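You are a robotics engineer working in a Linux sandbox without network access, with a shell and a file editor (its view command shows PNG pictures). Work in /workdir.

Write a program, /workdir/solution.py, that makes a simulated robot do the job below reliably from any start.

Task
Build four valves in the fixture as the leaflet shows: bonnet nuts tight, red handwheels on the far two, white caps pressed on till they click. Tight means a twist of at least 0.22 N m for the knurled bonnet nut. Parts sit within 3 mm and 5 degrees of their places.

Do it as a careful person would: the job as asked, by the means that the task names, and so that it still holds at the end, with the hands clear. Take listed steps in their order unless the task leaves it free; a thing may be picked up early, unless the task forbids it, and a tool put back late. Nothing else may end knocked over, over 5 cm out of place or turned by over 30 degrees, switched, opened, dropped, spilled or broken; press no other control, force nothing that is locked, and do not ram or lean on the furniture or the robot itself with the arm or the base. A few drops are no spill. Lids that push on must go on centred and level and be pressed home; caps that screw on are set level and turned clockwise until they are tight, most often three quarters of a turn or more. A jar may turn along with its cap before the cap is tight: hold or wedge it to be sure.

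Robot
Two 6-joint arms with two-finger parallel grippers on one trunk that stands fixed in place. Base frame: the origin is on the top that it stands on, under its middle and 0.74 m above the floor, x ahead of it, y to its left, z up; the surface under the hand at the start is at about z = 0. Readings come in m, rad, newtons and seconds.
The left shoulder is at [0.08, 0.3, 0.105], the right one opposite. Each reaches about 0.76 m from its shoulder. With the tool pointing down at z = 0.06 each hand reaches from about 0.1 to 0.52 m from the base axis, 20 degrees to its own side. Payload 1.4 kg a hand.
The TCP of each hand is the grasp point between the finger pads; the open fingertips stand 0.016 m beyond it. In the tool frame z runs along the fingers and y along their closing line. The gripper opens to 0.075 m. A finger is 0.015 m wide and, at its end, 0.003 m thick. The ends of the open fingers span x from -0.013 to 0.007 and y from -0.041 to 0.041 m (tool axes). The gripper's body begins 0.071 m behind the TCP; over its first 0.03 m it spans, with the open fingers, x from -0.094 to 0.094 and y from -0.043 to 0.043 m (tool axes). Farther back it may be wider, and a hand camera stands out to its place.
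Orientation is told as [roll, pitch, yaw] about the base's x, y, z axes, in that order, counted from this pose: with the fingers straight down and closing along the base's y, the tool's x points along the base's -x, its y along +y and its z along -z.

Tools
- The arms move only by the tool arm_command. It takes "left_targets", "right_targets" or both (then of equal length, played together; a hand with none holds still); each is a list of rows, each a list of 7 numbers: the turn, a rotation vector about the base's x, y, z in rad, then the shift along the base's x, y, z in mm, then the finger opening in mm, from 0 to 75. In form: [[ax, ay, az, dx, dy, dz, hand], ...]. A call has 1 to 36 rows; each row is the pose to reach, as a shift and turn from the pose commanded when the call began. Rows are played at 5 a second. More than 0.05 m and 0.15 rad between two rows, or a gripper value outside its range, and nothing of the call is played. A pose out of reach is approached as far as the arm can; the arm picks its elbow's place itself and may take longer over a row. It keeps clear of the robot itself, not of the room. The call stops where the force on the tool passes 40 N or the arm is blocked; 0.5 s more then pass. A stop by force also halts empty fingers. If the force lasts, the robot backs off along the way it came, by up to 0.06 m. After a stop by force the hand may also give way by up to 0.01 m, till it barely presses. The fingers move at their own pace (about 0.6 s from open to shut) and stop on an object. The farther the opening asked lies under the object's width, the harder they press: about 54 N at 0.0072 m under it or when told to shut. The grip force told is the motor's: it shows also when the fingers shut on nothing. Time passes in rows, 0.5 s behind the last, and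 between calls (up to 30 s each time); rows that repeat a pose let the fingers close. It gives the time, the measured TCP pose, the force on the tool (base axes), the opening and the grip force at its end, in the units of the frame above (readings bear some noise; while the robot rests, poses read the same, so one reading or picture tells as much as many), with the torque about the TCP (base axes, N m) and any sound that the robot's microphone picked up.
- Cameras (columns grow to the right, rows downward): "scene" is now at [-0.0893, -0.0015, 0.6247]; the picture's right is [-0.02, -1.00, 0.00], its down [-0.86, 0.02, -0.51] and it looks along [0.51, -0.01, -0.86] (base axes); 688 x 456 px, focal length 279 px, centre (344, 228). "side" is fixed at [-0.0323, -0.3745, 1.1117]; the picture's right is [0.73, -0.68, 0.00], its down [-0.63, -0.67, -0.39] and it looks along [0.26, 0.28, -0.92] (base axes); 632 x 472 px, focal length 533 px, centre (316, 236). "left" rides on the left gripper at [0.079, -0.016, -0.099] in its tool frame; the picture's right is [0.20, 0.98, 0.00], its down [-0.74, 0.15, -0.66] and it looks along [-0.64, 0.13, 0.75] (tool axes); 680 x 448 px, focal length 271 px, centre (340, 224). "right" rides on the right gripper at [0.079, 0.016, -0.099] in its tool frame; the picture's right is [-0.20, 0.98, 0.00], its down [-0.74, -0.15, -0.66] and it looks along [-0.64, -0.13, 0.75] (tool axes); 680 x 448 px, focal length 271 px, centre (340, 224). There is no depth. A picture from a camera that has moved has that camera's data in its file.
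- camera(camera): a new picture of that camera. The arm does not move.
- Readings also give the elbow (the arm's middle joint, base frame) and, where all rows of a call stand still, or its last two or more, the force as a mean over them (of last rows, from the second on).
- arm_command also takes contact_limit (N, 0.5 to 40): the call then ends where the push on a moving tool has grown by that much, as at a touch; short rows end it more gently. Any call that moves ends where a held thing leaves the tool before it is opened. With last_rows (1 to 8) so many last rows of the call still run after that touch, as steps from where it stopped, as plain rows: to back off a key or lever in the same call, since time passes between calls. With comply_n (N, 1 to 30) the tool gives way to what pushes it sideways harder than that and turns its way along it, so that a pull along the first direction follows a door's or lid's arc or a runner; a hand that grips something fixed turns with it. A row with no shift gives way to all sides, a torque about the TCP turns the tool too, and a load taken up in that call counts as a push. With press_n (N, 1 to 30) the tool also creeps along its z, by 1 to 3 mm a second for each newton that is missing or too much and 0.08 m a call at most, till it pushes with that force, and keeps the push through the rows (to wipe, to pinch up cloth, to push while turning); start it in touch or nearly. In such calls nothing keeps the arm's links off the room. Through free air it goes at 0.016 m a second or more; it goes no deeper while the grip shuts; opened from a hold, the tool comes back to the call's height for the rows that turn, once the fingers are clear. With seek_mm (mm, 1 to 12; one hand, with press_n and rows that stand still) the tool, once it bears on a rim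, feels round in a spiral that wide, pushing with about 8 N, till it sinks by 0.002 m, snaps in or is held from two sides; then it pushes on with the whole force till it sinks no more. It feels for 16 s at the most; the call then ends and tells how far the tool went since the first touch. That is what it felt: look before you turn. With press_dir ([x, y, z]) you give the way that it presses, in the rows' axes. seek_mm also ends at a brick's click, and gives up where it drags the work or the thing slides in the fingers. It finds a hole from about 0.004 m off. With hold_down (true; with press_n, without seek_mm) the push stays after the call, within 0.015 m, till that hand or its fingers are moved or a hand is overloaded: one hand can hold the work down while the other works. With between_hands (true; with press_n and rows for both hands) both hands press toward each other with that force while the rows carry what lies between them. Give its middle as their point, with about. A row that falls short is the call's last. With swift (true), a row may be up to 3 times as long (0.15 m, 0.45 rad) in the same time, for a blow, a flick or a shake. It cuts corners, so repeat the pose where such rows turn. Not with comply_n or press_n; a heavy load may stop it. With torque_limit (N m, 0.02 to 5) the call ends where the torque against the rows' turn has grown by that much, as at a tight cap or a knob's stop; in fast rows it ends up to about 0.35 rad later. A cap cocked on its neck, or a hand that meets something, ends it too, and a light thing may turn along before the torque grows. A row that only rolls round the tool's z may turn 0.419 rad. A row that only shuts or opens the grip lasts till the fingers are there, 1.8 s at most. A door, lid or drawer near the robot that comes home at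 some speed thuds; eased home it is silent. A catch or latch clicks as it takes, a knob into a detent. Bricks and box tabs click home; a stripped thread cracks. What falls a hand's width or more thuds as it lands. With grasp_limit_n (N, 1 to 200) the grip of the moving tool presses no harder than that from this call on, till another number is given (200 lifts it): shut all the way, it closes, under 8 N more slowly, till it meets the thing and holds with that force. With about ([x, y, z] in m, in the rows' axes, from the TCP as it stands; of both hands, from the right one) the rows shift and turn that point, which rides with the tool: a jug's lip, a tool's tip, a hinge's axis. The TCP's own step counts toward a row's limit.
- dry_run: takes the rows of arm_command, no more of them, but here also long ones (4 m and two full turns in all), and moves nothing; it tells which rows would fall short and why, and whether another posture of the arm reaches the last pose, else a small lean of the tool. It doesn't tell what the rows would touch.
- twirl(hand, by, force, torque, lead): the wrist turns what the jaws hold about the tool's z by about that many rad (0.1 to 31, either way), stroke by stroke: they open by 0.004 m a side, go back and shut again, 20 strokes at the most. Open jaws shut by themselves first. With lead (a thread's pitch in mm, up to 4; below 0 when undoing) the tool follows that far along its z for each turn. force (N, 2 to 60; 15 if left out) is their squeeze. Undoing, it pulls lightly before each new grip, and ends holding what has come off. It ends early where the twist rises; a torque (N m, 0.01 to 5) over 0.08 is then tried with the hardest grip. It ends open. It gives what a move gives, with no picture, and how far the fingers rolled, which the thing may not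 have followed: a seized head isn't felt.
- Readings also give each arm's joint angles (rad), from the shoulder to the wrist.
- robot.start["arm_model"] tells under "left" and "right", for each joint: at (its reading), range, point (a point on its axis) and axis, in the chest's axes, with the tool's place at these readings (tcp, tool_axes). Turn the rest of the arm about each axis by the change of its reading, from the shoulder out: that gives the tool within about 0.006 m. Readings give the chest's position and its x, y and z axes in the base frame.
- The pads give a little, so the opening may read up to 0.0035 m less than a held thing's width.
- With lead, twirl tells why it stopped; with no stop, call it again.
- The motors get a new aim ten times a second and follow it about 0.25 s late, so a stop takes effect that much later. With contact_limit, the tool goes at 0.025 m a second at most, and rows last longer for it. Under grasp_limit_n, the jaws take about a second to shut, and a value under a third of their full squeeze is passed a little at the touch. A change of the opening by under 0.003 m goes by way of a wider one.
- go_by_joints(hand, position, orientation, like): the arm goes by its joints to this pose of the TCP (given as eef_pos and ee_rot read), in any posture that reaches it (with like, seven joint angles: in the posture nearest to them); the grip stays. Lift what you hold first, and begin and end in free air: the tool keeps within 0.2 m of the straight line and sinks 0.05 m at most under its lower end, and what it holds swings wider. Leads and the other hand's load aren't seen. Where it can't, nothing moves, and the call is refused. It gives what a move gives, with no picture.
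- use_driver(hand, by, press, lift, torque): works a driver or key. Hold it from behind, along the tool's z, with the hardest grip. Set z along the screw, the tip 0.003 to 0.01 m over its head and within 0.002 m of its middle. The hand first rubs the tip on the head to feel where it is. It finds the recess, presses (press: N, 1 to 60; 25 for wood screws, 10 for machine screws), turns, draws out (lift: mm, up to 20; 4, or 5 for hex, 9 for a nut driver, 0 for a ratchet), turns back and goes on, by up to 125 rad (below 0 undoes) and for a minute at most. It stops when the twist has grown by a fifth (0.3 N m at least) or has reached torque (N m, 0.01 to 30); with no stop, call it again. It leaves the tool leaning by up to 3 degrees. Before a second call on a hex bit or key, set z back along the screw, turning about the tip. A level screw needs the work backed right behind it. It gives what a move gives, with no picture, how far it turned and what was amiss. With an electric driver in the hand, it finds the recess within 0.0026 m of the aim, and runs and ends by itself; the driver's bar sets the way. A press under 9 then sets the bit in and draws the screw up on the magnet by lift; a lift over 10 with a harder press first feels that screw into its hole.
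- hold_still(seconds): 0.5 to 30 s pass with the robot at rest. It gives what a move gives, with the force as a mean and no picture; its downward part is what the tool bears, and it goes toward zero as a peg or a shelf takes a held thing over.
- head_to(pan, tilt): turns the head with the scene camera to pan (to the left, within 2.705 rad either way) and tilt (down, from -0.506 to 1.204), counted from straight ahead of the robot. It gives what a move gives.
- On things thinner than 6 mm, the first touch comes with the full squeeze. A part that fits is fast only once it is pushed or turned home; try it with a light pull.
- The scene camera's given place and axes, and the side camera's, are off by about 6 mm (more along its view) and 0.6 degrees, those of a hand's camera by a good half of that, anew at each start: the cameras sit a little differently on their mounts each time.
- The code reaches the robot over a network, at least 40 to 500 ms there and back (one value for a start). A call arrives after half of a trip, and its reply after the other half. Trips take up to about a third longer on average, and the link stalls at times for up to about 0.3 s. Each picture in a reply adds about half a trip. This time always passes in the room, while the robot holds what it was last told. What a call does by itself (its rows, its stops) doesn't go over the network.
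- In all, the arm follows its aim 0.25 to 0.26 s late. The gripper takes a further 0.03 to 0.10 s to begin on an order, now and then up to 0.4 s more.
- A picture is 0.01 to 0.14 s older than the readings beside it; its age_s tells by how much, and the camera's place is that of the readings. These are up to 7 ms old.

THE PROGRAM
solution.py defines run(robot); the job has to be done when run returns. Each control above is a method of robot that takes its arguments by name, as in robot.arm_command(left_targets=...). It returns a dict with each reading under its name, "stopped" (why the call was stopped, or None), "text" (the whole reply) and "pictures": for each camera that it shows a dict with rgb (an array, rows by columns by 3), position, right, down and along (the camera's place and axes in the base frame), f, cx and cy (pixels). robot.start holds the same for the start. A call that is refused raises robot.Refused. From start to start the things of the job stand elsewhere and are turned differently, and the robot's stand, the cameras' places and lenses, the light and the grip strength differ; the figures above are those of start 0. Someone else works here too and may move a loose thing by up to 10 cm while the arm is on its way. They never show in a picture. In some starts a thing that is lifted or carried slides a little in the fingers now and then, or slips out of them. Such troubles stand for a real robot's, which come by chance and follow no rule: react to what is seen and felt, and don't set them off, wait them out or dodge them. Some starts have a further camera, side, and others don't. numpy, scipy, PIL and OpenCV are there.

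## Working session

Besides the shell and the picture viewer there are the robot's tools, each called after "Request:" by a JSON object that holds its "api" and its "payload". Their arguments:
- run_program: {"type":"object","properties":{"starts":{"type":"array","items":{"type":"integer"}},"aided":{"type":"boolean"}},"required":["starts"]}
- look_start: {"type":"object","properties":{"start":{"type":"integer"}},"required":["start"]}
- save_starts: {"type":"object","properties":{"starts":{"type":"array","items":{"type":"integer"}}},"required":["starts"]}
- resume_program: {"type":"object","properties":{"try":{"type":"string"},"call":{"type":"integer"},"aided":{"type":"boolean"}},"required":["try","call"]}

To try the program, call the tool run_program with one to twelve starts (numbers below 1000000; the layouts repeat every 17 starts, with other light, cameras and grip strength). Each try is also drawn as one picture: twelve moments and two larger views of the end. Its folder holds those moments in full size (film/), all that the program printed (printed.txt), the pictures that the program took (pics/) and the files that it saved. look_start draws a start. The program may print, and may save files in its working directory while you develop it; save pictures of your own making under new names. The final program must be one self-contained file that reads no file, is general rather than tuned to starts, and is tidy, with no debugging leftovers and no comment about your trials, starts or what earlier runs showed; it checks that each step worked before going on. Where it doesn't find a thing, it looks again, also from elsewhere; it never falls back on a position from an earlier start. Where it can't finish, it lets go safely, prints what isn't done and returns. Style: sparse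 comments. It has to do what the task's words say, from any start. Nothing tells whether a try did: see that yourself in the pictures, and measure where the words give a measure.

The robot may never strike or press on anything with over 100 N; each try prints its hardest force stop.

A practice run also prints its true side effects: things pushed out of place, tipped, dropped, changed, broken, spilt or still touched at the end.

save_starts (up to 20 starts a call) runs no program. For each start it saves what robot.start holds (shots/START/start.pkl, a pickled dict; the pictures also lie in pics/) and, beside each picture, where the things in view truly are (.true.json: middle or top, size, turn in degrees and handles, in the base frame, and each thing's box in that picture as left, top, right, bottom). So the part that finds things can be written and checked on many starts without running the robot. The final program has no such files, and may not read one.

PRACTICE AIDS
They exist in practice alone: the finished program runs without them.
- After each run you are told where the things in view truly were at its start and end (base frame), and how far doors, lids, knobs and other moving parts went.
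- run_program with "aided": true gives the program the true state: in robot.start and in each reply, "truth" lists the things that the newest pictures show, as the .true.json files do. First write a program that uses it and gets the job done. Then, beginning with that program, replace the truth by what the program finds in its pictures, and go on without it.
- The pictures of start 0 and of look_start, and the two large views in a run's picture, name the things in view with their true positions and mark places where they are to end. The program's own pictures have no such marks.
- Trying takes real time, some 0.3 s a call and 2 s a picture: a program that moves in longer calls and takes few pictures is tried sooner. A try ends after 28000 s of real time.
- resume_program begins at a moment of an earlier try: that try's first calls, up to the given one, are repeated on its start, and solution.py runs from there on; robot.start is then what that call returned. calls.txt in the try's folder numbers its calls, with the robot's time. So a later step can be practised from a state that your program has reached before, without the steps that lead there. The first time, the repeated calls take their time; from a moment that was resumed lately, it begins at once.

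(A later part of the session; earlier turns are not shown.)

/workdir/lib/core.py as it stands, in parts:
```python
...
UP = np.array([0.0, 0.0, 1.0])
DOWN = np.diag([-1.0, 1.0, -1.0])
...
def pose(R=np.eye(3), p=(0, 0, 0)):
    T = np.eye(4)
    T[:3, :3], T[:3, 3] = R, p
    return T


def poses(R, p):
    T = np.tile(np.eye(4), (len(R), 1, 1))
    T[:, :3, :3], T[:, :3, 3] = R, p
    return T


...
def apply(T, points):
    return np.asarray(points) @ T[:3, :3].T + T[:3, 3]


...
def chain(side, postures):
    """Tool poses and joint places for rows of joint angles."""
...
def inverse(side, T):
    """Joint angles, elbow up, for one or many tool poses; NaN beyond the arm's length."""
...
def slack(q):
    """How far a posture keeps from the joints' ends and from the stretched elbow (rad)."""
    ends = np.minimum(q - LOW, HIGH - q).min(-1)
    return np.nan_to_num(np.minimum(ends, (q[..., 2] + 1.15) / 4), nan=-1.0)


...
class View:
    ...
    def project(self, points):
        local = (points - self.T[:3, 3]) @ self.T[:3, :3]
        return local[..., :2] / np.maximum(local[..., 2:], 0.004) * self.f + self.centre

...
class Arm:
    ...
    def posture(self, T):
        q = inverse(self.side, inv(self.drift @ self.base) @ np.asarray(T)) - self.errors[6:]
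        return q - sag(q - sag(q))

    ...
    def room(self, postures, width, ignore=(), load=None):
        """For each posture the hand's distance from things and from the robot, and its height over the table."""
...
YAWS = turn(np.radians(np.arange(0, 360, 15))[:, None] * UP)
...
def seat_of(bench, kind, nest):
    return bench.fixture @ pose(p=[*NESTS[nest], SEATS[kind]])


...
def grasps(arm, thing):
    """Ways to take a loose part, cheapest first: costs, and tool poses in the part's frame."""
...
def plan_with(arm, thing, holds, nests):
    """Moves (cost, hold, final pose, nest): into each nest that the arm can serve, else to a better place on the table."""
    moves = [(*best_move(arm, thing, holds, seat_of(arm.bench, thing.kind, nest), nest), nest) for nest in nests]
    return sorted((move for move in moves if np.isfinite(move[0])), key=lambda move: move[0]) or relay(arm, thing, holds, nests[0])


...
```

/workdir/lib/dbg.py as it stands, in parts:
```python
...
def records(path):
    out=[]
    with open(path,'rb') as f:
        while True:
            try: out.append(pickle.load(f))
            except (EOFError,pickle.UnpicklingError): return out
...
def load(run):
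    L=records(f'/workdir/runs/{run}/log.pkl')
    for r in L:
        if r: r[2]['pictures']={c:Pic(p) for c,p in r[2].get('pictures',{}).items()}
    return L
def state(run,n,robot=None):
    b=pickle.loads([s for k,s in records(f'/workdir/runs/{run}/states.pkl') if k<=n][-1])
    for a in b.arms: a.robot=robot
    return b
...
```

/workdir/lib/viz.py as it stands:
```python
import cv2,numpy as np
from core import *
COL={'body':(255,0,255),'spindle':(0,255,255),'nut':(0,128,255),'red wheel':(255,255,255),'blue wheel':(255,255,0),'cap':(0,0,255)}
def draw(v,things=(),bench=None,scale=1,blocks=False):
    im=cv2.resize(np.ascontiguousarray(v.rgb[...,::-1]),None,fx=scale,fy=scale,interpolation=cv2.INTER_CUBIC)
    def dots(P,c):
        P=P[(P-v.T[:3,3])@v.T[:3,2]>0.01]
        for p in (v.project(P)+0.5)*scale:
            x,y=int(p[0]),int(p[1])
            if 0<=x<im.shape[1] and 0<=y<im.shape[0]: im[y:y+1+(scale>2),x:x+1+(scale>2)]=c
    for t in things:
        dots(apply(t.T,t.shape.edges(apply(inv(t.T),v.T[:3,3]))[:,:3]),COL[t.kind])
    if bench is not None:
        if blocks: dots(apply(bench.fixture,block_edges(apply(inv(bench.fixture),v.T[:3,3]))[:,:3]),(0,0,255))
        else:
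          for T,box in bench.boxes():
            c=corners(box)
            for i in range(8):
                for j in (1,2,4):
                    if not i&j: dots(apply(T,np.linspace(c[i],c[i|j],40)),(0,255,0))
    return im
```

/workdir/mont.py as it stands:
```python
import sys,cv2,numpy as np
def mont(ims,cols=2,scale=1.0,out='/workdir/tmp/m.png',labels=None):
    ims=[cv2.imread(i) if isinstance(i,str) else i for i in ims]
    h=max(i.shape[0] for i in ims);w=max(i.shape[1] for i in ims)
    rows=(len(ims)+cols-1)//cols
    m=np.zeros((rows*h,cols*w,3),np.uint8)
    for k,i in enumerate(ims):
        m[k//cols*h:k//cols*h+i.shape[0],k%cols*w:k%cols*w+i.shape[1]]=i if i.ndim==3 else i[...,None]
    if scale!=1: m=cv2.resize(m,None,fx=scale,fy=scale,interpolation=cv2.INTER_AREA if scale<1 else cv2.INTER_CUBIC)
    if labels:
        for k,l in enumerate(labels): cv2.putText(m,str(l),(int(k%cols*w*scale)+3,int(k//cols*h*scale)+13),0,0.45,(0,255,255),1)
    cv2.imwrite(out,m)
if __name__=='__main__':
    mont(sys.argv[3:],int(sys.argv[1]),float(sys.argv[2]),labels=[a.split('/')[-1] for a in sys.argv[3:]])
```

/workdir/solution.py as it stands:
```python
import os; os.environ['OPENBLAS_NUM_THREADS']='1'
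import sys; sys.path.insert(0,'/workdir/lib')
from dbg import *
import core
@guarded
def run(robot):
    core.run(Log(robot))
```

```bash
cd /workdir && cat > tmp/p1.py <<'E'
import sys; sys.path[:0]=['/workdir/lib','/workdir']
from dbg import *
from viz import *
from mont import mont
b=state('013_start4',720); a=b.arms[0]; th=[t for t in b.loose if t.kind=='nut'][0]
h=grasps(a,th); print(len(h[0]),h[0][:5])
print(plan_with(a,th,h,[1]))
print(b.leaflet[:3,3],[ (t.kind,(t.middle*1000).round()) for t in b.loose])
end=seat_of(b,'nut',1)
tools=end@poses(YAWS,(0,0,0))@h[1][0]
low=a.posture(tools); print(slack(low)); g=slack(low)>0
print(a.room(low[g],0.048,[th]+b.built[1]))
print(b.arms[1].T[:3,3])
L=load('013_start5'); b=state('013_start5',372); R=records('runs/013_start5/snaps.pkl')
n,tag,T,things=[r for r in R if r[0]>371][0]
v=View(L[n][2]['pictures']['left']); v.T=T
mont([draw(v,b.loose,b,scale=1.5)],1)
E
python3 tmp/p1.py
```

```text
0 []
[]
[0.57  0.219 0.   ] [('red wheel', array([ 441., -125.,    7.])), ('red wheel', array([442., 171.,   8.])), ('blue wheel', array([ 254., -263.,    8.])), ('blue wheel', array([455.,  71.,  10.])), ('cap', array([283., 428.,   8.])), ('cap', array([493., 413.,   8.])), ('cap', array([295., 482.,   8.])), ('cap', array([160., 437.,   8.])), ('nut', array([161.,  -1.,   9.]))]Traceback (most recent call last):
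  File "/workdir/tmp/p1.py", line 10, in <module>
    tools=end@poses(YAWS,(0,0,0))@h[1][0]
                                  ~~~~^^^
IndexError: index 0 is out of bounds for axis 0 with size 0
```

View /workdir/tmp/m.png

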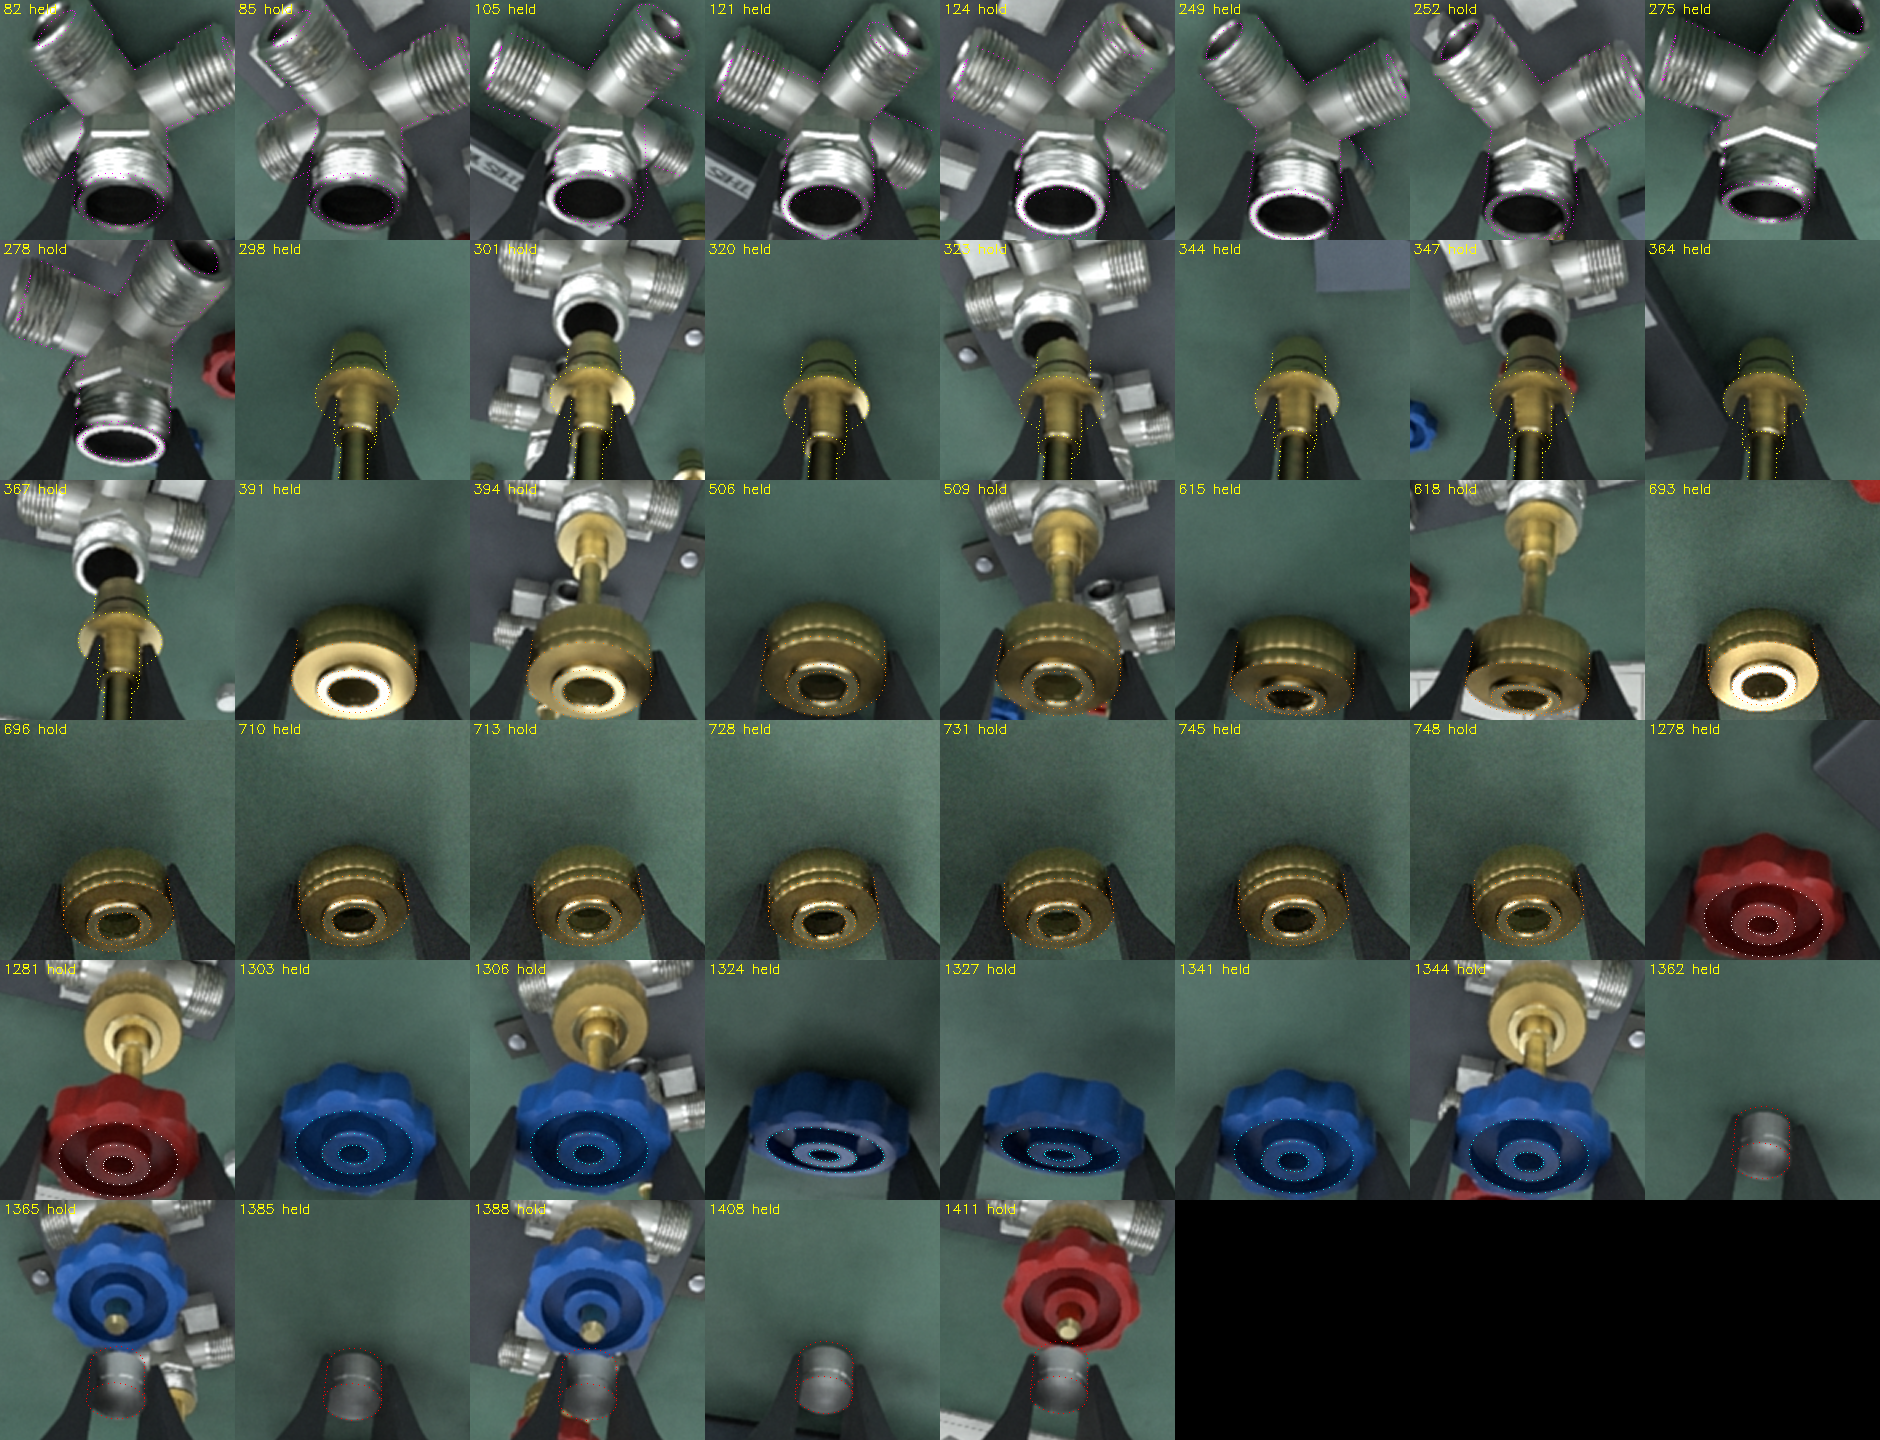

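```bash
cd /workdir && cat > tmp/p1.py <<'E'
import sys; sys.path[:0]=['/workdir/lib','/workdir']
from dbg import *
from viz import *
from mont import mont
L=load('013_start5'); b=state('013_start5',372); R=records('runs/013_start5/snaps.pkl')
n,tag,T,things=[r for r in R if r[0]>371][0]
v=View(L[n][2]['pictures']['left']); v.T=T
ims=[draw(v,b.loose,b,scale=1.4)]
D=[d for r in ('013_start2','013_start4','013_start5') for d in pickle.load(open(f'tmp/H_{r}.pkl','rb')) if d['kind']=='cap' and d['tag'] in('close','mounted')]
tiles=[]
for d in D[:9]+D[-22:-19]+D[-8:]+D[9:13]:
    v=View(d['pic']); v.T=d['T']; c=v.project(apply(d['P'],UP*0.007)).astype(int)
    tiles.append(cv2.resize(v.rgb[c[1]-26:c[1]+26,c[0]-26:c[0]+26,::-1],(156,156),interpolation=cv2.INTER_CUBIC))
ims.append(np.vstack([np.hstack(tiles[i:i+6]) for i in range(0,24,6)]))
mont(ims,2)
E
python3 tmp/p1.py
```

```text
(no output)
```

View /workdir/tmp/m.png

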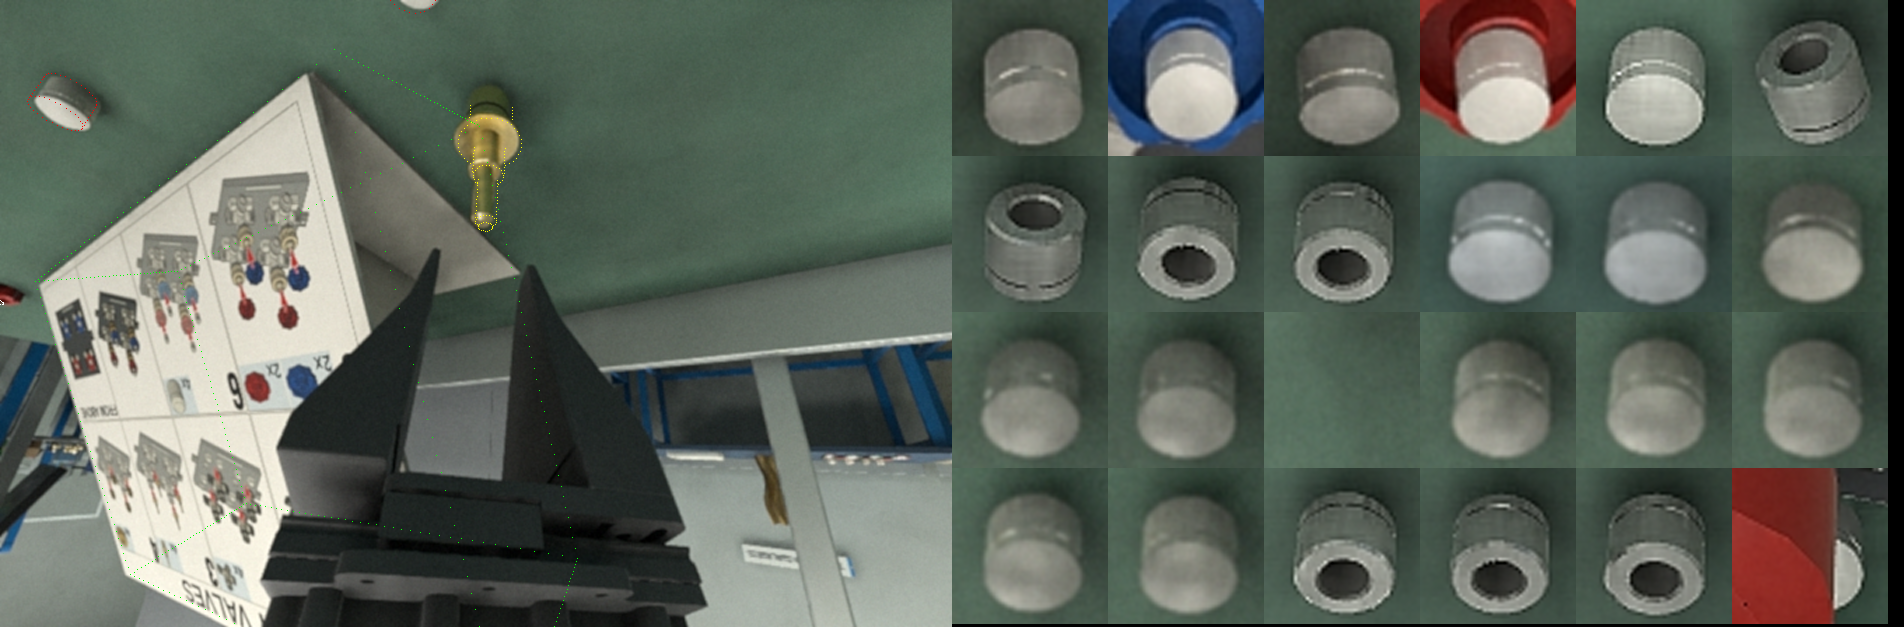

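```bash
cd /workdir && python3 - <<'E'
import sys; sys.path[:0]=['/workdir/lib','/workdir']
from dbg import *
from core import *
L=load('013_start1')
for n in (151,153,154,155,156):
    r=L[n][2]; T=pose(Rotation.from_euler('xyz',r['left_ee_rot']).as_matrix()@DOWN,r['left_eef_pos']); q=inverse('left',T)
    print(n,q,chain('left',q[None])[1][0][2:].round(3).tolist(),len(L[n][1]['left_targets']))
print(np.array(L[153][1]['left_targets']))
E
```

```text
151 [-0.983  0.109  0.163 -0.432  0.031 -0.046] [[0.087, 0.26, 0.367], [0.227, 0.05, 0.359], [0.233, 0.04, 0.286], [0.233, 0.04, 0.286], [0.23, 0.058, 0.115]] 5
153 [-1.584  0.648 -0.556 -0.246 -0.094 -0.609] [[0.058, 0.121, 0.315], [0.054, -0.129, 0.353], [0.054, -0.14, 0.279], [0.054, -0.14, 0.279], [0.064, -0.13, 0.108]] 11
154 [-1.584  0.648 -0.556 -0.246 -0.094 -0.609] [[0.058, 0.121, 0.315], [0.054, -0.129, 0.353], [0.054, -0.14, 0.279], [0.054, -0.14, 0.279], [0.064, -0.13, 0.108]] 1
155 [-1.584  0.648 -0.556 -0.246 -0.094 -0.609] [[0.058, 0.121, 0.315], [0.054, -0.129, 0.353], [0.054, -0.14, 0.279], [0.054, -0.14, 0.279], [0.064, -0.13, 0.108]] 3
156 [-1.584  0.648 -0.556 -0.246 -0.094 -0.609] [[0.058, 0.121, 0.315], [0.054, -0.129, 0.353], [0.054, -0.14, 0.279], [0.054, -0.14, 0.279], [0.064, -0.13, 0.108]] 5
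[[   0.001    0.003   -0.07    -4.155  -12.93     1.541   46.   ]
 [   0.002    0.008   -0.21   -14.636  -38.721    3.767   46.   ]
 [   0.002    0.013   -0.35   -28.067  -64.134    4.861   46.   ]
 [   0.002    0.018   -0.49   -44.472  -88.806    4.836   46.   ]
 [   0.001    0.022   -0.63   -63.832 -112.369    3.713   46.   ]
 [  -0.001    0.026   -0.77   -86.076 -134.448    1.516   46.   ]
 [  -0.003    0.03    -0.909 -111.089 -154.673   -1.724   46.   ]
 [  -0.007    0.034   -1.049 -138.702 -172.683   -5.974   46.   ]
 [  -0.011    0.038   -1.189 -168.701 -188.135  -11.193   46.   ]
 [  -0.014    0.04    -1.285 -190.544 -197.094  -15.315   46.   ]
 [  -0.016    0.042   -1.327 -200.379 -200.557  -17.249   46.   ]]
```

View /workdir/runs/013_start1/film.png

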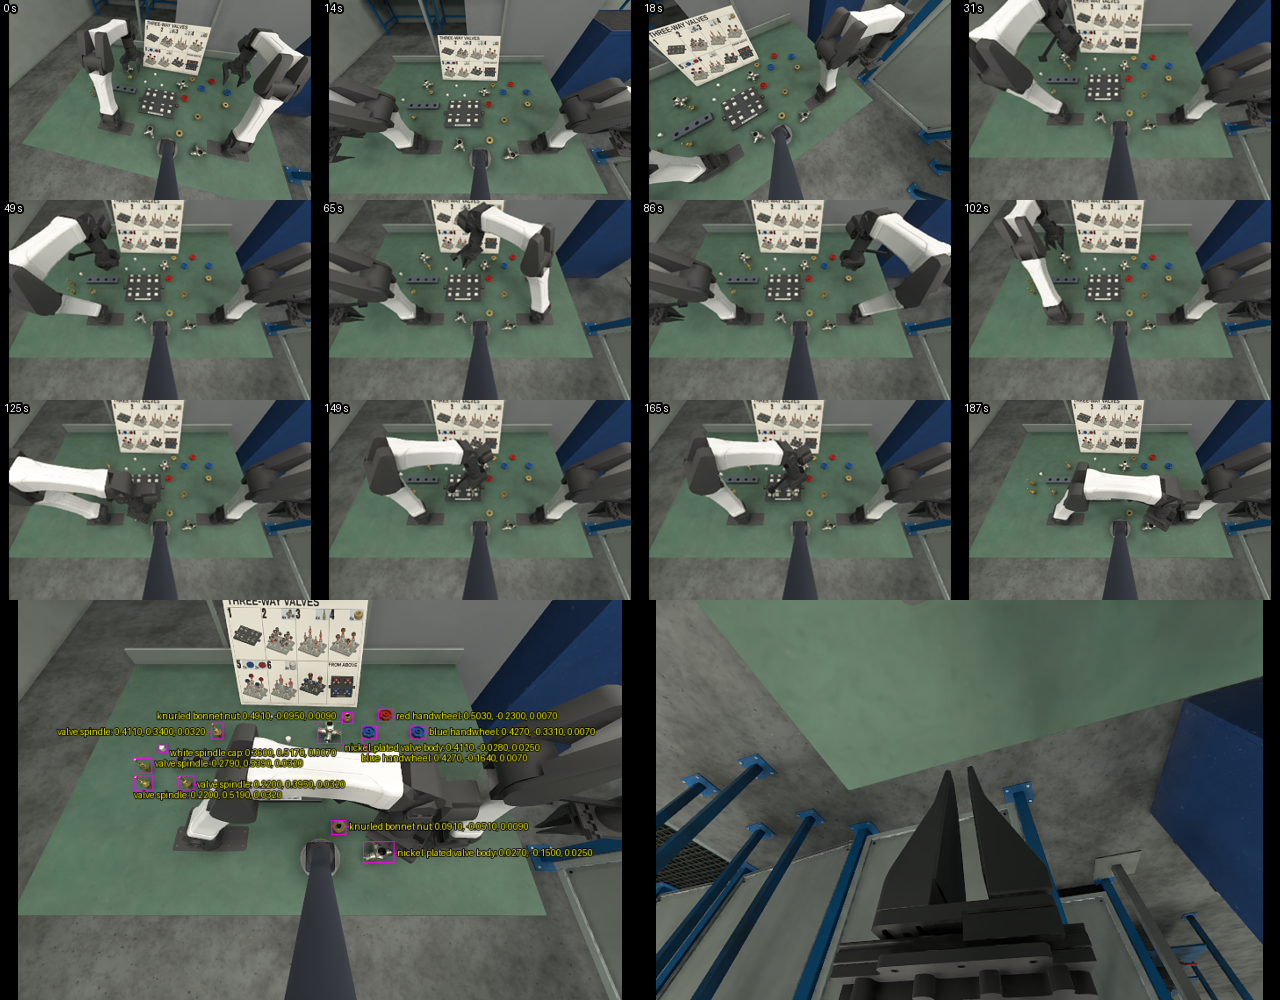

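```bash
cd /workdir; ls; wc -l src/*; cat build.py
```

```text
build.py
crop.py
lib
mont.py
pics
runs
shots
show.py
snaps.py
solution.py
src
start0
tmp
  121 src/a_kin.py
  290 src/b_vis.py
  209 src/c_bench.py
  236 src/d_arm.py
   86 src/e_survey.py
  115 src/f_plan.py
  289 src/g_job.py
  122 src/h_main.py
 1468 total
import glob,sys
src=''.join(open(f).read() for f in sorted(glob.glob('/workdir/src/*.py')))
open('/workdir/lib/core.py','w').write(src)
if 'final' in sys.argv:
    open('/workdir/solution.py','w').write(''.join(l for l in src.splitlines(True) if not l.rstrip().endswith('# DEV')))
```

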